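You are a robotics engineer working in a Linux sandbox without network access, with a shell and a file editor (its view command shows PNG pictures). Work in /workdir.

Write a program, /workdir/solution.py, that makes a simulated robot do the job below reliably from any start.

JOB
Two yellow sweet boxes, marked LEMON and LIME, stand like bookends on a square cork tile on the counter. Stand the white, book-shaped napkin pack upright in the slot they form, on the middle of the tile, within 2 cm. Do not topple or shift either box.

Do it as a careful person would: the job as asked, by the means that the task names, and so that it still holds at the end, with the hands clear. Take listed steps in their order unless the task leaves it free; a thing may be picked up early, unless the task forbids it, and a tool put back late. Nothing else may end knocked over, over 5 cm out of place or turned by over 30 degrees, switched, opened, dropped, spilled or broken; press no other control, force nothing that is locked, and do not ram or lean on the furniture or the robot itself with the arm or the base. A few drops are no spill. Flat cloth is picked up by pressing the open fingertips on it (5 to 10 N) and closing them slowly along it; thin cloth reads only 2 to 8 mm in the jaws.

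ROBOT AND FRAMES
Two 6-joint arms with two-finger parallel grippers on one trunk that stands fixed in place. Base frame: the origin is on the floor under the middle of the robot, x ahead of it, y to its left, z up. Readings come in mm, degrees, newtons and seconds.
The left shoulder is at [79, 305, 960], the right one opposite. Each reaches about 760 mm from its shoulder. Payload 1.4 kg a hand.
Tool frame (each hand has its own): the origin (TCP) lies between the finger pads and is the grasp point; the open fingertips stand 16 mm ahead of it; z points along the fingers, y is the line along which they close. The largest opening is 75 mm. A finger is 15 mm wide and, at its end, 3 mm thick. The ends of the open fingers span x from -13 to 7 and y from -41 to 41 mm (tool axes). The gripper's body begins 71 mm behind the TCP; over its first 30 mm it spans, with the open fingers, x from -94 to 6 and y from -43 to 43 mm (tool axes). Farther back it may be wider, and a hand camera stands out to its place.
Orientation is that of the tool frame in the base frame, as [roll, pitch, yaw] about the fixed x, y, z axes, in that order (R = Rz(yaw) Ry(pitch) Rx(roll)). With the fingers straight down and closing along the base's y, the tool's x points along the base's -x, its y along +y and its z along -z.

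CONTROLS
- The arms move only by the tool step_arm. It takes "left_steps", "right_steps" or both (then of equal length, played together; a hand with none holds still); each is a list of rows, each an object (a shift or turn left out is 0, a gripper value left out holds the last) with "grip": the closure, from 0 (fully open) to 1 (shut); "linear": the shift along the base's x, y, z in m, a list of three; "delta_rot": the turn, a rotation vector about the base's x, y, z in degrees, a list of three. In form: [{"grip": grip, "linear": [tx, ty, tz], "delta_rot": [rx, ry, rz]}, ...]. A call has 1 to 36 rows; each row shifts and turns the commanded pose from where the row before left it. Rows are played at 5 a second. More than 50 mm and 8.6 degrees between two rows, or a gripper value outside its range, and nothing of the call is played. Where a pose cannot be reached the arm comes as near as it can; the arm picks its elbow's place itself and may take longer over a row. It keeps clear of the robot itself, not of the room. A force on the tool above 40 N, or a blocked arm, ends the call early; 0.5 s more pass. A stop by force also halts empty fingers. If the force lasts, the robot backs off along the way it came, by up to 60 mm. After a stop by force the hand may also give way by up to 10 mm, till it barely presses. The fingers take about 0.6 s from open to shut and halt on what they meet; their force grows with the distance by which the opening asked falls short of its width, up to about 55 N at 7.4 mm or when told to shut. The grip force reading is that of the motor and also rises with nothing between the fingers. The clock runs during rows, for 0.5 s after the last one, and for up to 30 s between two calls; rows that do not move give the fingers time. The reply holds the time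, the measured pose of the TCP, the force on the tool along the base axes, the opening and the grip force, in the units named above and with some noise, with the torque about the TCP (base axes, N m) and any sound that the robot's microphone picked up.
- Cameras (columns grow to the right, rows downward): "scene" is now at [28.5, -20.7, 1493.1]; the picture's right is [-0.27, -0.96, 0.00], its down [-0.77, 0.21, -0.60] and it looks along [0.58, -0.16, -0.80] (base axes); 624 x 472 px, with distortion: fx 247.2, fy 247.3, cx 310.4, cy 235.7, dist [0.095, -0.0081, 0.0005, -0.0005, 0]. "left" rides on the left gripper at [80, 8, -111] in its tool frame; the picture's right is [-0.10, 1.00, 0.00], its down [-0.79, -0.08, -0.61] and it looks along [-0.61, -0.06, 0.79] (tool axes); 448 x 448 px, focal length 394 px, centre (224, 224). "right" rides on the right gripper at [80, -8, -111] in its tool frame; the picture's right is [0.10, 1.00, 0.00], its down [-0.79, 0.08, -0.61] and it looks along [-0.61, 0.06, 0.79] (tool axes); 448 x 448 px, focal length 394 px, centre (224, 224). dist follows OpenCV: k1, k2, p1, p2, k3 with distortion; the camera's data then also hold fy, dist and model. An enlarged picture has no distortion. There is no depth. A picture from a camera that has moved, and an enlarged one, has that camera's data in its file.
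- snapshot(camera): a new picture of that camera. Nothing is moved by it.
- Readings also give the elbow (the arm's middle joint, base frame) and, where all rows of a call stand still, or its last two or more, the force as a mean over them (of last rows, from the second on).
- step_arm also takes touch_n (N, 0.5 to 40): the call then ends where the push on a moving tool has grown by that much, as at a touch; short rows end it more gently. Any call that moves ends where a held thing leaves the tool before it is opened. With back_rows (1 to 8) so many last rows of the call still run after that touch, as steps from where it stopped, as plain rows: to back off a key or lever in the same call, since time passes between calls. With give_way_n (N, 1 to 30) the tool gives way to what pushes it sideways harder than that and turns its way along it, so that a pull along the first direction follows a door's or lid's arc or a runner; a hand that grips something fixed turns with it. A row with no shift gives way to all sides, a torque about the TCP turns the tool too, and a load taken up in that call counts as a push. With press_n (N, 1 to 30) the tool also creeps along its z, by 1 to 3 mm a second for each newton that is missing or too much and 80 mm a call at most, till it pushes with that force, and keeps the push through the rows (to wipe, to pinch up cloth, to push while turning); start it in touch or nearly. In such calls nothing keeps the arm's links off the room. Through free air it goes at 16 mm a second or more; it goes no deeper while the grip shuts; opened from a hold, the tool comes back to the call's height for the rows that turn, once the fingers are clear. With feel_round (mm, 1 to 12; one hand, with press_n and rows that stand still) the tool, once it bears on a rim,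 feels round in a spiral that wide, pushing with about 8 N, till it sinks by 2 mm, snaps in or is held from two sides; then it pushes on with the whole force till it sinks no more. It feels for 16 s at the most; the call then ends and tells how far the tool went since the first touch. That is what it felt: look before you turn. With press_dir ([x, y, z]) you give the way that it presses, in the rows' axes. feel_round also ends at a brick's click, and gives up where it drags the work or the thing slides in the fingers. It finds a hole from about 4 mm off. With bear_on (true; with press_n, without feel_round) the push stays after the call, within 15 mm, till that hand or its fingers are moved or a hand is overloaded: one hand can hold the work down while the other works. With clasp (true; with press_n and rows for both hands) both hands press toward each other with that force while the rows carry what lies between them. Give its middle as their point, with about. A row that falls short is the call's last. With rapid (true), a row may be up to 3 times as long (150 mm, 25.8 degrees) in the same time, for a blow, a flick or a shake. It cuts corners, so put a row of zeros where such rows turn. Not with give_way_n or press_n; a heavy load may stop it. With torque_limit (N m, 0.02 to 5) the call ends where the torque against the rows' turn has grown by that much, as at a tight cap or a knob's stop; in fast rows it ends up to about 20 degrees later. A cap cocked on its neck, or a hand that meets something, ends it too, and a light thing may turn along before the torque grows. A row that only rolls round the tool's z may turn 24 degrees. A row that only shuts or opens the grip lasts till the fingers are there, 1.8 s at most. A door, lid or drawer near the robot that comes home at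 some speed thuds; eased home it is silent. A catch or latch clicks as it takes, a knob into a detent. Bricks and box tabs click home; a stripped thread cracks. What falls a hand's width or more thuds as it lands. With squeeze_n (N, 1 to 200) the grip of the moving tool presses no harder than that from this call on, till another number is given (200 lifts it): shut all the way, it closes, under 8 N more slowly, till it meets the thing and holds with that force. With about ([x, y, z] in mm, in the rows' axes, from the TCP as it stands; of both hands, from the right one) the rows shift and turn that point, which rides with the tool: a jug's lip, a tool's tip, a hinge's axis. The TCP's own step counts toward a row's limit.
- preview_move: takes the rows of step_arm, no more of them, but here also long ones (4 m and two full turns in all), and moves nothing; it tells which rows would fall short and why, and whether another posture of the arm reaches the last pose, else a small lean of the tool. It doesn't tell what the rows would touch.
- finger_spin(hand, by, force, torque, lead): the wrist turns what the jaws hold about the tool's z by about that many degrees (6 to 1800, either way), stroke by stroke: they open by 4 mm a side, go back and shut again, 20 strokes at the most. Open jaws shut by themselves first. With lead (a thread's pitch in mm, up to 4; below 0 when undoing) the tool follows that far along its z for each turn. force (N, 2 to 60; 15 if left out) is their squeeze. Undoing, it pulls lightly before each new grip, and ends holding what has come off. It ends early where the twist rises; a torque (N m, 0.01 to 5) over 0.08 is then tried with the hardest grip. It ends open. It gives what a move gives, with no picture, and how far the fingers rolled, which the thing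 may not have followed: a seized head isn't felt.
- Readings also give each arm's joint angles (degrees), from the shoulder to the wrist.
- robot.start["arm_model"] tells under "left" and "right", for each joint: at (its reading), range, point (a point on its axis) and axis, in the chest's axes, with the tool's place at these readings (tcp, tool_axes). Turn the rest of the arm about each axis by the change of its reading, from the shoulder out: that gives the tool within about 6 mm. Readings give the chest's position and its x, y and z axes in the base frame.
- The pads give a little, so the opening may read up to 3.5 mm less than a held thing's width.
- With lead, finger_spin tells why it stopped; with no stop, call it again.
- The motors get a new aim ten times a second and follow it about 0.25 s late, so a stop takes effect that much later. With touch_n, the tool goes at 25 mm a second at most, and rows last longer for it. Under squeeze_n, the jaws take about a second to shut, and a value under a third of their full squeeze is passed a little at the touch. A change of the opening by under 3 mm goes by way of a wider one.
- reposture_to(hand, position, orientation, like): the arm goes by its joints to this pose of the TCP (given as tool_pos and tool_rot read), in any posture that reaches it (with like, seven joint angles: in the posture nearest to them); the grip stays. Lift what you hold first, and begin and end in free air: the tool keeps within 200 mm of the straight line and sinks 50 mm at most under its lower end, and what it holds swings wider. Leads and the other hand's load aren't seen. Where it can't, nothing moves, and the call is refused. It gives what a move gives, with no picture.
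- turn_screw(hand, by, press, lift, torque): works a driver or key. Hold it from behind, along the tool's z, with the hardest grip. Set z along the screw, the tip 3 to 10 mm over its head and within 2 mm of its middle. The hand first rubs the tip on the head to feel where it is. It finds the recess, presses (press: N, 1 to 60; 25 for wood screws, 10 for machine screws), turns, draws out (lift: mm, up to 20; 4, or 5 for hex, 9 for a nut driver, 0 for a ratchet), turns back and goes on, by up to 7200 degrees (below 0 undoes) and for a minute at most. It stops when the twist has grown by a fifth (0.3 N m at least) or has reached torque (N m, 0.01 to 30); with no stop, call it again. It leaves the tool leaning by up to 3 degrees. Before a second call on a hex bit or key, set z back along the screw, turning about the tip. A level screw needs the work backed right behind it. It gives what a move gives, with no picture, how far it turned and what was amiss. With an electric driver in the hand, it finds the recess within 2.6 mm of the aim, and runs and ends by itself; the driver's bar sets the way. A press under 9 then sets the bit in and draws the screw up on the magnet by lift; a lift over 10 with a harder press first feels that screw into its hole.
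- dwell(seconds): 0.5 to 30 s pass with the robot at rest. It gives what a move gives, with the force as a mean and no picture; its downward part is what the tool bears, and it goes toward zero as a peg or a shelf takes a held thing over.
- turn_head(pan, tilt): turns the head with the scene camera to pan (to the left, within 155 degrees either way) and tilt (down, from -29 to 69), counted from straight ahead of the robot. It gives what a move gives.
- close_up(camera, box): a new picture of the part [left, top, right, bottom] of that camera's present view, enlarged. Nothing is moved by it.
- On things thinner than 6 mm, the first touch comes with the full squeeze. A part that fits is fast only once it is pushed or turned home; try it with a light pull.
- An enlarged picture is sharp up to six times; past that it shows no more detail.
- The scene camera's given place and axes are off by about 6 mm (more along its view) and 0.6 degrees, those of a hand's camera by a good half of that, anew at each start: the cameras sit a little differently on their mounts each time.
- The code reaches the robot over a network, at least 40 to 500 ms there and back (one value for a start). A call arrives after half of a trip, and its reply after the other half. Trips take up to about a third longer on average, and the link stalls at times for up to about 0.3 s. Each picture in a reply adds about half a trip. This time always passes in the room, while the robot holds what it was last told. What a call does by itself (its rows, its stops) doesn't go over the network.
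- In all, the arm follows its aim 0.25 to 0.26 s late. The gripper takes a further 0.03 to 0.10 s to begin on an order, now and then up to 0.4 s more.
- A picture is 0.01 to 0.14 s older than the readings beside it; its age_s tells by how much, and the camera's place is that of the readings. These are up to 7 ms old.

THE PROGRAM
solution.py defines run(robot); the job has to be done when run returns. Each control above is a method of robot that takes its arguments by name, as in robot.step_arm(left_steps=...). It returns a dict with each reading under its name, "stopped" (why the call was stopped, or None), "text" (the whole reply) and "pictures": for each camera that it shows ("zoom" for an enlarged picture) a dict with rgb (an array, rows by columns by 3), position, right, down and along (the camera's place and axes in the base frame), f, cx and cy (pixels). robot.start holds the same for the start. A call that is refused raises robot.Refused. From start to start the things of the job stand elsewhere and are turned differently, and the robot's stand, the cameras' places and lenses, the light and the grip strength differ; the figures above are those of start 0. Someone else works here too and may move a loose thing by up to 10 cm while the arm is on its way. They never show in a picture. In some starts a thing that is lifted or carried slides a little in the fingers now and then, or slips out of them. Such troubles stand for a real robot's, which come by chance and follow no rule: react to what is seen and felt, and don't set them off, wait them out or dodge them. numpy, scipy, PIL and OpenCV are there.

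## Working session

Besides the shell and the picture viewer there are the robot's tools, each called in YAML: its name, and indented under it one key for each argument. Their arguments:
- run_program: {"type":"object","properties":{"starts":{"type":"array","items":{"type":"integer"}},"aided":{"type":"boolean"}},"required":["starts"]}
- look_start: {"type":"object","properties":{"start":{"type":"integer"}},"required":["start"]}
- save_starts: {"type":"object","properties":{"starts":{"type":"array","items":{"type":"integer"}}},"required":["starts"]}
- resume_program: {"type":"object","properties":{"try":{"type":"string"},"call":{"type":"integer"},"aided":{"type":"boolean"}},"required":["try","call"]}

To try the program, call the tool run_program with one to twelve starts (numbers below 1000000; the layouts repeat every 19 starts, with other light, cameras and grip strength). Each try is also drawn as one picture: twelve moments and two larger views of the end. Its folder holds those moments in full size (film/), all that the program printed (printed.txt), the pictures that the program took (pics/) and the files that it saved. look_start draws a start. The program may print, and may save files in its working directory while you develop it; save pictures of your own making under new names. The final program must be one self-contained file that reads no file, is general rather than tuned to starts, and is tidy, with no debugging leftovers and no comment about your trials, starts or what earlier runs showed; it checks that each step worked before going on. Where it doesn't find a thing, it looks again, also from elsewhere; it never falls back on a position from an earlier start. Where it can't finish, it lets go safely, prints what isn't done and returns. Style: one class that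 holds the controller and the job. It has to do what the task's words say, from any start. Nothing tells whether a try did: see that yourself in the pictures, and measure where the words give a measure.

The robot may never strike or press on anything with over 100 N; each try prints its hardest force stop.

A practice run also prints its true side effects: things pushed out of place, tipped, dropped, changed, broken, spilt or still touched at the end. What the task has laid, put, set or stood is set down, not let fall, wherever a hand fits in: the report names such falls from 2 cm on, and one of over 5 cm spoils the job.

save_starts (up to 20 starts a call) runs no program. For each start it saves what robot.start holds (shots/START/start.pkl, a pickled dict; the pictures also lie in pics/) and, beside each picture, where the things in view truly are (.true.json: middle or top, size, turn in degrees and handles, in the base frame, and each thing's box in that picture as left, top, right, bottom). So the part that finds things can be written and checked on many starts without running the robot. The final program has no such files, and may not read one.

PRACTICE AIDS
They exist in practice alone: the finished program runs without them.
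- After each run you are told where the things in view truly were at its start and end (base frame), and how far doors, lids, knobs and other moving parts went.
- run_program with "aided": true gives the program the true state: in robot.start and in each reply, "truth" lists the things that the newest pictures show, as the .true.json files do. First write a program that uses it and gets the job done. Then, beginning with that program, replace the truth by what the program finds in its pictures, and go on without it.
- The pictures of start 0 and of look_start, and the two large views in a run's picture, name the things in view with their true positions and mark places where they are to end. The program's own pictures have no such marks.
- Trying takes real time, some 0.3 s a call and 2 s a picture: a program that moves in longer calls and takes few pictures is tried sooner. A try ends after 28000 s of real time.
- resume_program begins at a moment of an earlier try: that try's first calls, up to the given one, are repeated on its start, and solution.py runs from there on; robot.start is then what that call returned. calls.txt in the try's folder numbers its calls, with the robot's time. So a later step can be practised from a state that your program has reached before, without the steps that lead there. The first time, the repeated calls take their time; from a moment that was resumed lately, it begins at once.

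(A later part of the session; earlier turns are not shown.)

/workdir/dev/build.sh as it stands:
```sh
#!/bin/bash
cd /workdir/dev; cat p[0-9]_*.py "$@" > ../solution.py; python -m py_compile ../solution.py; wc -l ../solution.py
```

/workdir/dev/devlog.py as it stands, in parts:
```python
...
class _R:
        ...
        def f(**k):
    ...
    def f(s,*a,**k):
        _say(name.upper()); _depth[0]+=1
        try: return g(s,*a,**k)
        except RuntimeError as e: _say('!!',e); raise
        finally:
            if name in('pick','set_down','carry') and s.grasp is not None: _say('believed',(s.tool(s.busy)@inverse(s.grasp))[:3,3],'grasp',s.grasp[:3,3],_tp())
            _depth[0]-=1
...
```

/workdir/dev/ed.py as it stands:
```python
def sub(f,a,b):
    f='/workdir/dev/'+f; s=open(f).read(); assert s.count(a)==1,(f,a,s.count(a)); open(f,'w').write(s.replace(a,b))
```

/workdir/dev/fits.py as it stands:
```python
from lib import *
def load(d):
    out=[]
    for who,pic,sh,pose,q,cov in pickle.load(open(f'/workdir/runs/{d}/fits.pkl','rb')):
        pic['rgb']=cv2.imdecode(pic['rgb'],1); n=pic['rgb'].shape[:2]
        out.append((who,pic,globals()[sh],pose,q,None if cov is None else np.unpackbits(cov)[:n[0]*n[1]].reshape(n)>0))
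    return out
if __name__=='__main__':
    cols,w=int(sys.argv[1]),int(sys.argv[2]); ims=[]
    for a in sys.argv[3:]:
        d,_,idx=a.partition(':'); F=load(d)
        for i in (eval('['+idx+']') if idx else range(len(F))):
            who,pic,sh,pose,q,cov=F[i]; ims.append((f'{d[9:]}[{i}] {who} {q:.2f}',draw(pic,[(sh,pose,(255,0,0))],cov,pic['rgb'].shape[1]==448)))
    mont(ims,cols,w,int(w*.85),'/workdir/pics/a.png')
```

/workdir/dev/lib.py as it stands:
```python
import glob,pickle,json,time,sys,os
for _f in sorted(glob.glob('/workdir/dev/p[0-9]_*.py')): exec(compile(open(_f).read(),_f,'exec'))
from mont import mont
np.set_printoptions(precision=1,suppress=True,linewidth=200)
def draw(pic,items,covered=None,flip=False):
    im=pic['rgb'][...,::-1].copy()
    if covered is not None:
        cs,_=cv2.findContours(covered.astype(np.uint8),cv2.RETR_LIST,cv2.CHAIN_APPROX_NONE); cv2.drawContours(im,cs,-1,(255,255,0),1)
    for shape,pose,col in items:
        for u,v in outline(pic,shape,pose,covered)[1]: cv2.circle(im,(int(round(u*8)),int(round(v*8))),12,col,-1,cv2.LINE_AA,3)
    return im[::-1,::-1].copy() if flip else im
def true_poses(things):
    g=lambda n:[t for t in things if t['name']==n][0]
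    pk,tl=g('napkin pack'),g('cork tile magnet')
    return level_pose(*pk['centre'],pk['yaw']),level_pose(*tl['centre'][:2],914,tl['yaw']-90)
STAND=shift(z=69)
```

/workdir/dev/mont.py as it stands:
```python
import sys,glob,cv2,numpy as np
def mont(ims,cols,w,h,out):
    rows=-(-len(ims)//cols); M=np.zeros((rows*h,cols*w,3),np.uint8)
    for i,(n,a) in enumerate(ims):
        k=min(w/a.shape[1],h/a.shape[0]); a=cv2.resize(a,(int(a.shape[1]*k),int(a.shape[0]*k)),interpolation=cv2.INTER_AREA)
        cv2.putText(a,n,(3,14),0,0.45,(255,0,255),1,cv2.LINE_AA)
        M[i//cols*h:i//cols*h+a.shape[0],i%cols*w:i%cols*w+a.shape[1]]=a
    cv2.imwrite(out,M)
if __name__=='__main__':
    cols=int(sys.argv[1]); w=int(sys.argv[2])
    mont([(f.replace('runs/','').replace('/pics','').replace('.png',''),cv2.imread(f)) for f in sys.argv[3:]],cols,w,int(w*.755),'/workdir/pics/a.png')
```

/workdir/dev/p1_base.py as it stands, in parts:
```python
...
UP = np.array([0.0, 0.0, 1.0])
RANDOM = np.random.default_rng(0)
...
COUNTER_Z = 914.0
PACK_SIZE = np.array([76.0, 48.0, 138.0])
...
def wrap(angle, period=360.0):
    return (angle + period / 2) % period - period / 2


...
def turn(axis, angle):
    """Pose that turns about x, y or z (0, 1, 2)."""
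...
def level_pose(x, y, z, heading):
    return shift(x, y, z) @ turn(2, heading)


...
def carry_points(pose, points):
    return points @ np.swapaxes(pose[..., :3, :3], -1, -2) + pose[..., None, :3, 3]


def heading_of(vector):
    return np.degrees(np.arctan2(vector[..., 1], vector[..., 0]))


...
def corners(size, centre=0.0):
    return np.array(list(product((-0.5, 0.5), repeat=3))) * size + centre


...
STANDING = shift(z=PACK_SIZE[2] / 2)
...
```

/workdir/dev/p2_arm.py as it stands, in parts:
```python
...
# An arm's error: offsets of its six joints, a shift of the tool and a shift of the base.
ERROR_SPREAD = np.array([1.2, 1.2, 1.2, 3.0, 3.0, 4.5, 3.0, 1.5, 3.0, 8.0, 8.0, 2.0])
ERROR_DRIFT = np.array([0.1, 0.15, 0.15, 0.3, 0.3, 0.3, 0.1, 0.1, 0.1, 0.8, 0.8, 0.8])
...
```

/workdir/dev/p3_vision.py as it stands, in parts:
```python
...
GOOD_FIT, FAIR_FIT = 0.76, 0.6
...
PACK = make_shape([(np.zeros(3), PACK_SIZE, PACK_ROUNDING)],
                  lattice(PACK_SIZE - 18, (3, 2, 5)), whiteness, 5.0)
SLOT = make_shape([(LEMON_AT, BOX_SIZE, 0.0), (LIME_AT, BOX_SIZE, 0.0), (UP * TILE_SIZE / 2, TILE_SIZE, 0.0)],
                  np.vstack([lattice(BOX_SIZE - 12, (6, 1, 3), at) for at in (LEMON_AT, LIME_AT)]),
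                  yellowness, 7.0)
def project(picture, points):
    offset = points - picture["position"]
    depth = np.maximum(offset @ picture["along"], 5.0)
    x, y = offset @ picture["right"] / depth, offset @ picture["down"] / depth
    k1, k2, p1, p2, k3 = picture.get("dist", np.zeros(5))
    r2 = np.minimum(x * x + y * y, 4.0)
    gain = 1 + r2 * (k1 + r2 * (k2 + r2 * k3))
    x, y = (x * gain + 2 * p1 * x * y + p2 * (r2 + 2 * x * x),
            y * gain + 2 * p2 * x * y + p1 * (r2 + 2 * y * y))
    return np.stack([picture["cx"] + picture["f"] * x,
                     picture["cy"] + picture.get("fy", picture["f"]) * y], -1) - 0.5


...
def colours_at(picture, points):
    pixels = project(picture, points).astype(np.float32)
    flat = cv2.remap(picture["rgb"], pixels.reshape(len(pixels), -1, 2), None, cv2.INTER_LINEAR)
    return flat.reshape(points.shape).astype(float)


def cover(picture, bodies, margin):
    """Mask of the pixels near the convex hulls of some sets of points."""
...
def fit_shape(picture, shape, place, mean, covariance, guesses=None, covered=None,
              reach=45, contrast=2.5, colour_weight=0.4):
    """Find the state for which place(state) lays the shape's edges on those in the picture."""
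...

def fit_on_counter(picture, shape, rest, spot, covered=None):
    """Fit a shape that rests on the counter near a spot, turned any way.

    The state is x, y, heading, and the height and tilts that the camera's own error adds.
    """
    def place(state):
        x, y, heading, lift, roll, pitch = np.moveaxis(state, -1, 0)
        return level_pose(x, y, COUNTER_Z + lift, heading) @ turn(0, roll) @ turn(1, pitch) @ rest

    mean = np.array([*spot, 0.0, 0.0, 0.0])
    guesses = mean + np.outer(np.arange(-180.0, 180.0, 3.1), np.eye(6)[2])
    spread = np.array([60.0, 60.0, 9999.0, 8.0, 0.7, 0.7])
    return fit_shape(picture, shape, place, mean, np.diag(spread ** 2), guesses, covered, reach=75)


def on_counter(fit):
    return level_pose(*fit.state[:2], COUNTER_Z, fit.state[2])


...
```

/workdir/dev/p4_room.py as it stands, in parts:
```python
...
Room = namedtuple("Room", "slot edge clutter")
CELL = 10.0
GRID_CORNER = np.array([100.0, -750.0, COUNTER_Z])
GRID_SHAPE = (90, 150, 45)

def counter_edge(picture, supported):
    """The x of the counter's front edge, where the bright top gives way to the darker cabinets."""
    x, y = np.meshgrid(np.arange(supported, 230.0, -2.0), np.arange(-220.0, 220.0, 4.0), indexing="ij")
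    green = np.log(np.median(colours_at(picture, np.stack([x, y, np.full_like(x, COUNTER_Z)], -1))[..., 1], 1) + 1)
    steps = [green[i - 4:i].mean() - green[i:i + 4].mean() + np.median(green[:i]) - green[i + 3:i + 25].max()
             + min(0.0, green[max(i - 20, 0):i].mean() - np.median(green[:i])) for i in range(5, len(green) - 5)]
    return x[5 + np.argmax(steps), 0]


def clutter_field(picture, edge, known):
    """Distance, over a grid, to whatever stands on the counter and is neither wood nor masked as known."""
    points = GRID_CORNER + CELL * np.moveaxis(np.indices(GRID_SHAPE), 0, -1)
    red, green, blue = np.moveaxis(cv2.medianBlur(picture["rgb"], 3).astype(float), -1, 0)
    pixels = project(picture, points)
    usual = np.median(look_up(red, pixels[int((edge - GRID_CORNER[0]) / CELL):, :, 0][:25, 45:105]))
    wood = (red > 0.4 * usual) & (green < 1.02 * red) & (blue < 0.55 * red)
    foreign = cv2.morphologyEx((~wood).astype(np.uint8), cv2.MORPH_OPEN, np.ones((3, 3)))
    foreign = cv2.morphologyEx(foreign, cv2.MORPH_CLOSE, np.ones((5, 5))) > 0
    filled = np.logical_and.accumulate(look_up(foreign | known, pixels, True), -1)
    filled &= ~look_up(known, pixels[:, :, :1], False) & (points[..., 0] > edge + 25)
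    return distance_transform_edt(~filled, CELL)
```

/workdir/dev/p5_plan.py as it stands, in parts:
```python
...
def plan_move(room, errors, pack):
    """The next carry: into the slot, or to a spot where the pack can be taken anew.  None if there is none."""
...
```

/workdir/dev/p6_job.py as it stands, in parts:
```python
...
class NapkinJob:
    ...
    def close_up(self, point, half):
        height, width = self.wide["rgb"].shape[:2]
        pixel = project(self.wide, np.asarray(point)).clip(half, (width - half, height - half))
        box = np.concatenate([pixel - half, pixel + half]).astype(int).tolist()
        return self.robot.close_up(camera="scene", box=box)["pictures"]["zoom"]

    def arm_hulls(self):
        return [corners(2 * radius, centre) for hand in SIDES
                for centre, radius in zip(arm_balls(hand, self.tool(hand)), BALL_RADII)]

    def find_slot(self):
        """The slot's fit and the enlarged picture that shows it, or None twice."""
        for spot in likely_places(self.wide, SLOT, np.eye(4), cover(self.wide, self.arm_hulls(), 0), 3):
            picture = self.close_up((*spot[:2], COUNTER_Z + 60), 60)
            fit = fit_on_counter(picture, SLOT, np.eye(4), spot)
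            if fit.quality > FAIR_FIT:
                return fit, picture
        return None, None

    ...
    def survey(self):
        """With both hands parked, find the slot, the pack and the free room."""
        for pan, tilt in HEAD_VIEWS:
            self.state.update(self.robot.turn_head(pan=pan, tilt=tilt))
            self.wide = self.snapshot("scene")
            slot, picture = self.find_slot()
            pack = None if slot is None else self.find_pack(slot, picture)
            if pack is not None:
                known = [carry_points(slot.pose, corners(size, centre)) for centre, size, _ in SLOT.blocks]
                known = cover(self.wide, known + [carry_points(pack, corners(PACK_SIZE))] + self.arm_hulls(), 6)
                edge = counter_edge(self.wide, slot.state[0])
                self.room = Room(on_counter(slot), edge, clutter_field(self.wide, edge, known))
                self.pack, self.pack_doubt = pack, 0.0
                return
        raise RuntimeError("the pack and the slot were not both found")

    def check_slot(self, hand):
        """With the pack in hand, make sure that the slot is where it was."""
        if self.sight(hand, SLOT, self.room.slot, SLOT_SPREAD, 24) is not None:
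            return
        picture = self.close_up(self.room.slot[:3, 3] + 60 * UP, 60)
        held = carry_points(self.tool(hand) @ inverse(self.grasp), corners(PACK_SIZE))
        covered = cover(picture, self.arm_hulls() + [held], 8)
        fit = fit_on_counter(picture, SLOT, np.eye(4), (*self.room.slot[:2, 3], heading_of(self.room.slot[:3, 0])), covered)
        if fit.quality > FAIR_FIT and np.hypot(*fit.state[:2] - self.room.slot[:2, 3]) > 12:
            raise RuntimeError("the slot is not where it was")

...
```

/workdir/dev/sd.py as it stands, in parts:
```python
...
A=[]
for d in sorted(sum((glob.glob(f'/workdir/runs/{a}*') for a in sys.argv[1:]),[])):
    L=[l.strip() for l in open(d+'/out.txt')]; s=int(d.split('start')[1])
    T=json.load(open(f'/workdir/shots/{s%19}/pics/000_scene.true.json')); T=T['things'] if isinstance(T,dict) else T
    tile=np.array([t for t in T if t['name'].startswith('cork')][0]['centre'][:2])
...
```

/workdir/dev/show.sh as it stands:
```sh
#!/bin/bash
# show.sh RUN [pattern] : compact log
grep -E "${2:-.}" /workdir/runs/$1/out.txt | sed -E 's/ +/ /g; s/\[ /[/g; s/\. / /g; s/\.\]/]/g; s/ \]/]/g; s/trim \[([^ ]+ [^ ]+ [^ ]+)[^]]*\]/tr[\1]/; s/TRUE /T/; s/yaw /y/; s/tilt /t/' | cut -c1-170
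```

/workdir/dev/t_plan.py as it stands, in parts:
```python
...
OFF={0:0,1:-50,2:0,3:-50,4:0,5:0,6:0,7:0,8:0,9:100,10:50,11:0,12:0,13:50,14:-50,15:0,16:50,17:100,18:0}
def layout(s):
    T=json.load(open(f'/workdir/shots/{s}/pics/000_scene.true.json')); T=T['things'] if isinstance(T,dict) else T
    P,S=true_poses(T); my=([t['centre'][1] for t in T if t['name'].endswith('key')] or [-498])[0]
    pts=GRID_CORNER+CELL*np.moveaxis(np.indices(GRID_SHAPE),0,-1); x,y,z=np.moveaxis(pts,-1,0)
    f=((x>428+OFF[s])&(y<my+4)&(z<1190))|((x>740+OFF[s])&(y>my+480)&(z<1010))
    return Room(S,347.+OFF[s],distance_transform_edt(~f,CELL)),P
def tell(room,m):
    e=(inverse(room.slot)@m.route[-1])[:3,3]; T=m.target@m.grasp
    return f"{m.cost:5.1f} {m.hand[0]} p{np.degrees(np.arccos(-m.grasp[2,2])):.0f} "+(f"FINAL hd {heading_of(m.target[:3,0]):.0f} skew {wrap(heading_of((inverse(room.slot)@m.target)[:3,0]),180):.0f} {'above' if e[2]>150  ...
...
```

View /workdir/pics/a.png

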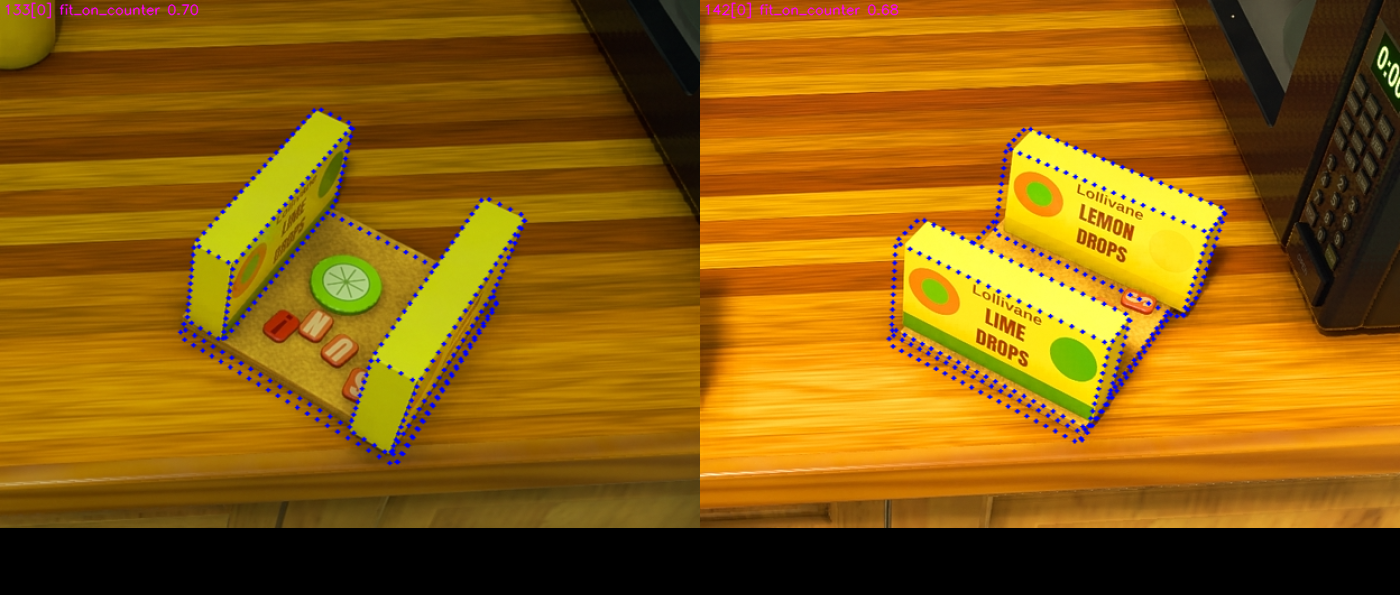

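```bash
cd /workdir/dev; python - <<'E'
from ed import sub
s=open('p3_vision.py').read()
i,j=s.index('def fit_on_counter'),s.index('def on_counter')
s=s[:i]+'''def fit_on_counter(picture, shape, rest, spot, height_spread=4.0, covered=None):
    """Fit a shape that rests on the counter near a spot, turned any way.

    The state is x, y, heading, and the height and tilts that the camera's own error adds.
    """
    def place(state):
        x, y, heading, lift, roll, pitch = np.moveaxis(state, -1, 0)
        return level_pose(x, y, COUNTER_Z + lift, heading) @ turn(0, roll) @ turn(1, pitch) @ rest

    def best_of(centre, headings, lifts):
        guesses = np.array([[*centre, heading, lift, 0.0, 0.0] for heading in headings for lift in lifts])
        return fit_shape(picture, shape, place, np.array([*spot, 0.0, 0.0, 0.0]),
                         np.diag(np.square([60.0, 60.0, 9999.0, height_spread, 0.7, 0.7])), guesses, covered, reach=75)

    fits = [best_of(spot[:2], np.arange(-180.0, 180.0, 3.1), [0.0])]
    for half_turn in (0.0, 180.0):
        fits.append(best_of(fits[0].state[:2], fits[0].state[2] + half_turn + np.array([-1.5, 0.0, 1.5]),
                            height_spread * np.linspace(-2.7, 2.7, 13)))
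    return max(fits, key=lambda fit: fit.quality)


'''+s[j:]
open('p3_vision.py','w').write(s)
sub('p6_job.py','''        return self.robot.close_up(camera="scene", box=box)["pictures"]["zoom"]
''','''        return dict(self.robot.close_up(camera="scene", box=box)["pictures"]["zoom"], position=self.wide["position"])
''')
sub('p6_job.py','''            fit = fit_on_counter(picture, SLOT, np.eye(4), spot)
            if fit.quality > FAIR_FIT:
''','''            fit = fit_on_counter(picture, SLOT, np.eye(4), spot, height_spread=12.0)
            if fit.quality > FAIR_FIT:
                self.wide = dict(self.wide, position=self.wide["position"] - fit.state[3] * UP)
''')
sub('p6_job.py','''        """The slot's fit and the enlarged picture that shows it, or None twice."""''','''        """The slot's fit and the close-up that shows it, or None twice.  Its size tells the camera's true height."""''')
sub('p6_job.py','''        covered = cover(picture, self.arm_hulls() + [held], 8)
        fit = fit_on_counter(picture, SLOT, np.eye(4), (*self.room.slot[:2, 3], heading_of(self.room.slot[:3, 0])), covered)
''','''        spot = (*self.room.slot[:2, 3], heading_of(self.room.slot[:3, 0]))
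        fit = fit_on_counter(picture, SLOT, np.eye(4), spot, 1.0, cover(picture, self.arm_hulls() + [held], 8))
''')
E
cat > t_head.py <<'E'
from lib import *
from fits import load
A=[]
for d in sorted(sum((glob.glob(f'/workdir/runs/{a}*') for a in sys.argv[1:]),[])):
    F=load(d.split('/')[-1]); s=int(d.split('start')[1])
    T=json.load(open(f'/workdir/shots/{s%19}/pics/000_scene.true.json')); P,S=true_poses(T['things'] if isinstance(T,dict) else T)
    w=json.load(open(sorted(glob.glob(d+'/pics/*_scene.json'))[1]))
    sp=lambda p:np.r_[p[:2,3]+RANDOM.normal(size=2)*4,heading_of(p[:3,0])]
    t=time.time(); f=fit_on_counter(F[0][1],SLOT,np.eye(4),sp(F[0][3]),12.); t=time.time()-t
    k=[x for x in F if x[0]=='fit_on_counter' and x[2] is PACK and x[4]>.76][0]
    g=fit_on_counter(dict(k[1],position=k[1]['position']-f.state[3]*UP),PACK,STANDING,sp(k[3]))
    es,ep=f.state[:2]-S[:2,3],g.state[:2]-P[:2,3]; A.append(np.r_[es,f.state[3],ep-es,(k[3]-P-F[0][3]+S)[:2,3],g.state[3]])
    if f.quality<.83 or g.quality<.85 or abs(f.quality-F[0][4])>.03 or np.abs(ep-es).max()>6: print(s,f'q {F[0][4]:.2f}->{f.quality:.2f}',es,f'yaw {wrap(f.state[2]-heading_of(S[:3,0])):.1f} lift {f.state[3]:.0f} | pack {k[4]:.2f}->{g.quality:.2f}',ep-es,f'{t:.1f}s',np.abs(np.subtract(w['position'],F[0][1]['position'])).max())
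print(np.mean(A,0),np.std(A,0))
E
python t_head.py 008 009 010 011
```

```text
115 q 0.75->0.76 [-7.7 -5.9] yaw -0.4 lift 2 | pack 0.95->0.94 [ 6.  -0.1] 1.3s 0.0
126 q 0.88->0.89 [ 3.3 -1.4] yaw -0.7 lift 6 | pack 0.94->0.94 [6.6 3.2] 1.1s 0.0
128 q 0.81->0.81 [-7.3  1.3] yaw 0.2 lift -7 | pack 0.93->0.94 [-0.8  4. ] 1.3s 0.0
131 q 0.85->0.86 [  1.1 -11.6] yaw -0.2 lift -9 | pack 0.89->0.94 [6.5 2.8] 1.3s 0.0
133 q 0.70->0.87 [-2.6 -7.4] yaw 0.0 lift -13 | pack 0.93->0.94 [0.8 1.2] 1.3s 0.0
136 q 0.85->0.90 [8.9 5.2] yaw 0.3 lift -16 | pack 0.83->0.95 [-0.8  4.2] 1.1s 0.0
142 q 0.68->0.86 [5.8 2. ] yaw 0.7 lift -19 | pack 0.88->0.93 [1.1 1.9] 1.4s 0.0
151 q 0.87->0.87 [-4.8 -0.7] yaw -1.0 lift 4 | pack 0.95->0.95 [7.9 1.4] 1.2s 0.0
[ 0.7 -1.4 -4.5  2.2  2.5  1.3  1.3 -1.5] [6.8 5.  5.9 2.9 1.3 5.1 2.7 2.2]
```

```bash
cd /workdir; dev/show.sh 011_start143 PLAN; cat > dev/t_replan.py <<'E'
from lib import *
from t_plan import tell
def loadplan(d,k=0):
    f=sorted(glob.glob(f'/workdir/runs/{d}/plan*.pkl'),key=lambda f:int(f.split('plan')[1][:-4]))[k]
    slot,edge,bits,errors,pack=pickle.load(open(f,'rb')); filled=np.unpackbits(bits)[:np.prod(GRID_SHAPE)].reshape(GRID_SHAPE)>0
    return Room(slot,edge,distance_transform_edt(~filled,CELL)),errors,pack
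def top(room,pack):
    h=(room.clutter==0).sum(-1); im=cv2.resize(cv2.applyColorMap((np.sqrt(h/45)*255).astype(np.uint8),cv2.COLORMAP_JET),None,fx=4,fy=4,interpolation=0)
    for pts in [carry_points(room.slot,corners(s,c)) for c,s,_ in SLOT.blocks]+[carry_points(pack,corners(PACK_SIZE))]:
        cv2.polylines(im,[cv2.convexHull(((pts-GRID_CORNER)[:,1::-1]*.4+2).astype(np.int32))],True,(255,255,255))
    return im[::-1,::-1].copy()
if __name__=='__main__':
    room,e,P=loadplan(sys.argv[1])
    for k in range(3): print(tell(room,plan_move(room,e,P)))
    mont([('',top(room,P)),('',cv2.imread(sorted(glob.glob(f'/workdir/runs/{sys.argv[1]}/pics/*_scene.png'))[1]))],2,620,470,'/workdir/pics/a.png')
E
cd dev; python t_replan.py 011_start143
```

```text
PLAN slot [614.8 -28.2] -120 edge 582.751123957393 pack [486.8 295.4 983] -180 cost 40.4 left p65 final True to [612.6 -27 999] hd -30 via [679.9 90 1029] zmax 46
PLAN slot [614.8 -28.2] -120 edge 582.751123957393 pack [486.8 295.4 983] -180 cost 40.6 left p70 final True to [612.6 -27 999] hd -30 via [679.9 90 1029] zmax 46
 40.4 l p65 FINAL hd -30 skew -90 far room 29 zmax 46 xmin -96
 40.4 l p70 FINAL hd -30 skew -90 far room 38 zmax 46 xmin -96
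 40.5 l p70 FINAL hd -30 skew -90 far room 38 zmax 46 xmin -96
```

View /workdir/pics/a.png

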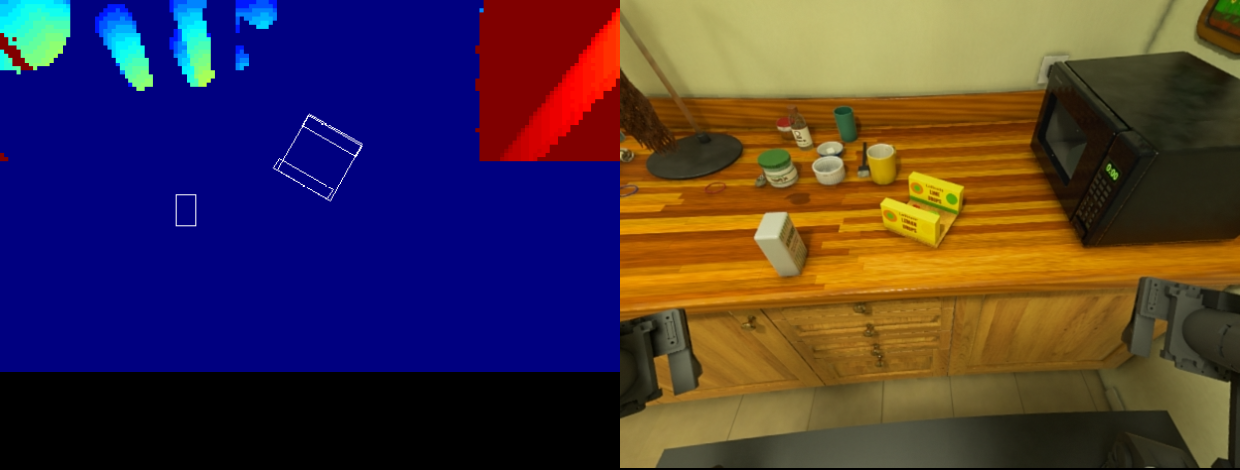

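```bash
cd /workdir/dev; python - <<'E'
s=open('p4_room.py').read()
i,j=s.index('def counter_edge'),s.index('def clutter_field')
s=s[:i]+'''def counter_edge(picture, supported):
    """The x of the counter's front edge, short of an x that is known to be on the counter.

    There the bright top gives way to the darker cabinets for good.
    """
    behind = 50
    x, y = np.meshgrid(np.arange(supported + 2.0 * behind, 200.0, -2.0), np.arange(-220.0, 220.0, 4.0), indexing="ij")
    shades = colours_at(picture, np.stack([x, y, np.full_like(x, COUNTER_Z)], -1))[..., 1]
    shades = np.log(np.median(shades, 1) + 1)
    steps = []
    for i in range(behind, len(shades) - 10):
        top = np.median(shades[:i])
        steps.append(shades[i - 4:i].mean() - shades[i:i + 4].mean() + top - shades[i + 3:i + 25].max()
                     + min(0.0, shades[i - 20:i].mean() - top))
    return x[behind + np.argmax(steps), 0]


'''+s[j:]
open('p4_room.py','w').write(s)
from ed import sub
sub('p6_job.py','counter_edge(self.wide, slot.state[0])','counter_edge(self.wide, min(slot.state[0] - 40, pack[0, 3]))')
E
cat > t_edge2.py <<'E'
from lib import *
import lib
from t_plan import OFF
def wide(f):
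    p=json.load(open(f.replace('.png','.json'))); p={k:np.array(v) if isinstance(v,list) else v for k,v in p.items()}; p['rgb']=cv2.imread(f)[...,::-1].copy(); return p
if __name__=='__main__':
    E=[]; am=np.argmax; S_=[]
    np.argmax=lambda a,*k:(S_.append(np.array(a)),am(a,*k))[1]
    for f in sorted(glob.glob('/workdir/runs/*/pics/*_scene.png')):
        if '000_' in f or '/002_' in f: continue
        s=int(f.split('start')[1].split('/')[0])%19; T=json.load(open(f'/workdir/shots/{s}/pics/000_scene.true.json')); P,S=true_poses(T['things'] if isinstance(T,dict) else T)
        for sup in (S[0,3]-40,min(S[0,3]-40,P[0,3])):
            e=counter_edge(wide(f),sup)-347-OFF[s]; st=S_[-1]; k=am(st); o=np.abs(np.arange(len(st))-k)>12; m=st[k]-st[o].max(); E.append((e,m))
            if abs(e)>22 or m<.12: print(f[14:],round(e),round(m,2),2*(k-am(np.where(o,st,-9))))
    print(len(E),np.mean(E,0),np.std(E,0),np.percentile(np.array(E)[:,1],[1,10,50])*100)
E
python t_edge2.py | awk '!s[substr($1,1,13)]++'
```

```text
004_start1/pics/007_scene.png -10 0.11 32
004_start15/pics/007_scene.png 5 0.03 -74
004_start4/pics/007_scene.png -11 0.08 -72
007_start15/pics/007_scene.png 3 0.04 -72
007_start4/pics/007_scene.png -11 0.09 -72
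008_start15/pics/007_scene.png 3 0.01 -72
008_start4/pics/007_scene.png -11 0.09 -72
009_start101/pics/044_scene.png -10 0.11 186
010_start124/pics/131_scene.png -5 0.05 184
011_start141/pics/007_scene.png -10 0.11 188
011_start143/pics/007_scene.png -5 0.12 -88
011_start148/pics/007_scene.png 1 0.01 -70
226 [-4.1  0.2] [6.4 0.1] [ 2.7 12.2 21. ]
```

```bash
cd /workdir/dev; cat > /tmp/c.py <<'E'
import sys; sys.path.insert(0,'/workdir/dev')
from t_edge2 import *
im=np.full((500,1200,3),255,np.uint8)
for d in sorted(glob.glob('/workdir/runs/0*')):
    fs=sorted(glob.glob(d+'/pics/*_scene.png'))
    if len(fs)<2 or '/002' in d: continue
    s=int(d.split('start')[1])%19; p=wide(fs[1]); r=np.arange(300,-200,-2.)
    x,y=np.meshgrid(347+OFF[s]+r,np.arange(-220.,220,4),indexing='ij'); c=np.median(colours_at(p,np.stack([x,y,0*x+914],-1)),1); g=np.log(c[:,1]+1); g-=np.median(g[:125]); ok=x[:,0]>200
    cv2.polylines(im,[np.c_[(300-r)*2.4,120-g*220][ok].astype(np.int32)],False,RANDOM.integers(0,200,3).tolist(),1,cv2.LINE_AA)
cv2.line(im,(720,0),(720,500),0); [cv2.line(im,(0,120+110*k),(1200,120+110*k),0) for k in range(3)]
cv2.imwrite('/workdir/pics/a.png',im)
E
python /tmp/c.py
```

```text
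(no output)
```

View /workdir/pics/a.png

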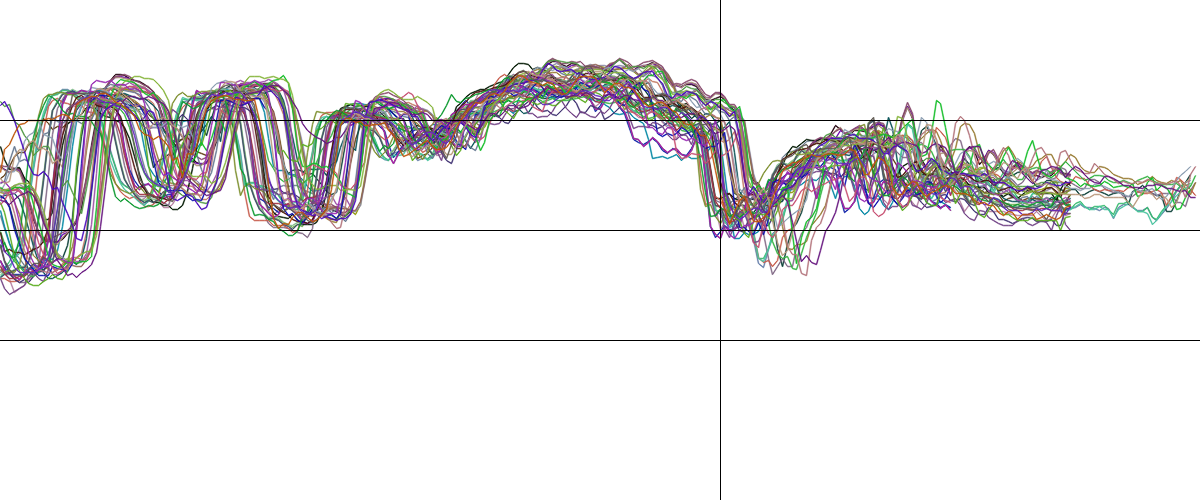

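```bash
cd /workdir/dev; python - <<'E'
s=open('p4_room.py').read()
i,j=s.index('    steps = []'),s.index('    return x[behind')
s=s[:i]+'''    steps = [shades[i - 5:i].mean() - shades[i:i + 5].mean() + 3 * (shades[i - behind:i].mean() - shades[i:i + 60].mean())
             for i in range(behind, len(shades) - 10)]
'''+s[j:]
s=s.replace('behind = 50','behind = 40')
open('p4_room.py','w').write(s)
E
sed -i 's/-k)>12/-k)>20/; s/m<.12/m<.3/' t_edge2.py; python t_edge2.py | awk '!s[substr($1,1,13)]++'; cd ..; for s in 151 148; do dev/show.sh 011_start$s | sed -n '/^SET_DOWN/,/WITHDRAW/p' | cut -c1-140; done
```

```text
226 [-3.9  0.7] [6.6 0.1] [42.7 49.3 69.1]
SET_DOWN
 #46 t79 l n2 [422 -211.8 1049.3] lag [-4.6 2.8 -8.5] tr[3.5 -0 16.4] F [1 -2 2] w 47.6 T[436 -224 1015] y135.0 t3 
 #47 t80 l n1 [421.9 -213 1046.2] lag [-5.6 4.1 -11.6] tr[4.4 -2.5 16.4] F [-4 5 -2] w 47.6 T[435 -225 1012] y135.0 t3 
 MOVED cork tile magnet [438.0, -226.0, 922.0] -135.0 -> [439.0, -227.0, 922.0] -135.0 at 48
 MOVED box0 [490.0, -186.0, 965.0] 135.0 -> [491.0, -187.0, 965.0] 135.0 at 48
 MOVED box1 [395.0, -268.0, 965.0] 135.0 -> [396.0, -269.0, 965.0] 135.0 at 48
 #48 t82 l n9 [420.3 -213 1033.8] lag [-2.7 1.6 -24] tr[0 -0 16.4] F [-2 2 1] w 47.6 T[433 -225 1000] y134.0 t3 
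 MOVED cork tile magnet [439.0, -227.0, 922.0] -135.0 -> [439.0, -228.0, 922.0] -135.0 at 49
 MOVED box0 [491.0, -187.0, 965.0] 135.0 -> [492.0, -188.0, 965.0] 135.0 at 49
 MOVED box1 [396.0, -269.0, 965.0] 135.0 -> [397.0, -270.0, 965.0] 135.0 at 49
 #49 t83 l n3 [420.4 -213.8 1033.6] lag [-2.6 0.8 -24.2] tr[0 -0 16.4] F [0 -2 4] w 47.6 T[434 -226 1000] y134.0 t3 
 believed [430.4 -225.7 1000] grasp [-13.4 3.6 27.4] T[434 -226 1000] y134.0 t3
LET_GO
 #50 t85 l n2 [419.6 -214.1 1034] lag [-3.4 0.5 4.4] tr[0 -0 0] F [-0 -1 -0] w 67.3 T[433 -223 999] y134.0 t0 
 #51 t87 l n9 [374.9 -169.6 1091.9] lag [0.7 -2.3 -6.9] tr[0 -0 0] F [5 -7 3] w 67.3 T[433 -223 999] y134.0 t0 
 #52 t89 l n2 [376.1 -169.3 1091.4] lag [1.9 -2 -7.4] tr[0 -0 0] F [-0 1 0] w 75.0 T[433 -223 999] y134.0 t0 
WITHDRAW
SET_DOWN
 #42 t69 r n2 [655.9 -333.2 1055.1] lag [-0.5 0.4 -19.6] tr[2.2 2 16.2] F [6 0 1] w 47.7 T[669 -333 1002] y171.0 t4 
 #43 t70 r n1 [655.5 -333.7 1057.8] lag [0.1 2.1 -20] tr[1.2 -0.2 19.2] F [1 0 -2] w 47.7 T[670 -335 1004] y172.0 t1 
 #44 t73 r n9 [654.1 -335.2 1052.3] lag [-0.2 0.4 -25.5] tr[0 -0 19.2] F [3 -1 2] w 47.7 T[669 -336 1000] y172.0 t2 
 #45 t74 r n3 [656.1 -335.3 1051.4] lag [1.8 0.3 -26.4] tr[0 -0 19.2] F [3 1 3] w 47.7 T[671 -336 999] y172.0 t1 
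 believed [679.9 -345.3 1000.9] grasp [-13.5 2.9 28.9] T[671 -336 999] y172.0 t1
LET_GO
 #46 t76 r n2 [655.4 -335.3 1047.5] lag [1.1 0.3 0.1] tr[0 -0 0] F [3 -1 1] w 67.6 T[672 -333 999] y172.0 t2 
 MOVED napkin pack [672.0, -333.0, 999.0] 172.0 -> [672.0, -336.0, 999.0] 172.0 at 47
 #47 t79 r n9 [593.7 -330.2 1106.9] lag [4.2 -1.7 -3.9] tr[0 -0 0] F [5 -0 2] w 67.6 T[672 -336 999] y172.0 t0 
 #48 t80 r n2 [592.5 -329.7 1104.7] lag [3 -1.2 -6.1] tr[0 -0 0] F [3 -1 -0] w 74.5 T[672 -336 999] y172.0 t0 
WITHDRAW
```

```bash
cd /workdir/dev; python - <<'E'
from ed import sub
sub('p6_job.py','if fit.quality > FAIR_FIT and np.hypot(*fit.state[:2] - self.room.slot[:2, 3]) > 12:','if fit.quality > FAIR_FIT and np.hypot(*fit.state[:2] - spot[:2]) > (12 if self.fussy else 20):')
sub('p2_arm.py','3.0, 1.5, 3.0, 8.0, 8.0, 2.0])','3.0, 1.5, 3.5, 9.0, 8.0, 2.0])')
E
python mock.py | cut -c1-60; ./build.sh devlog.py
```

```text
2 |  19.7 l p50 stage [507.  80. 983.] hd 15 room 41 zmax 40
4 |  15.6 r p60 FINAL hd 35 skew -6 near room 40 zmax 46 xmi
15 |  31.4 r p65 FINAL hd -8 skew -90 far room 45 zmax 46 xm
1163 ../solution.py
```

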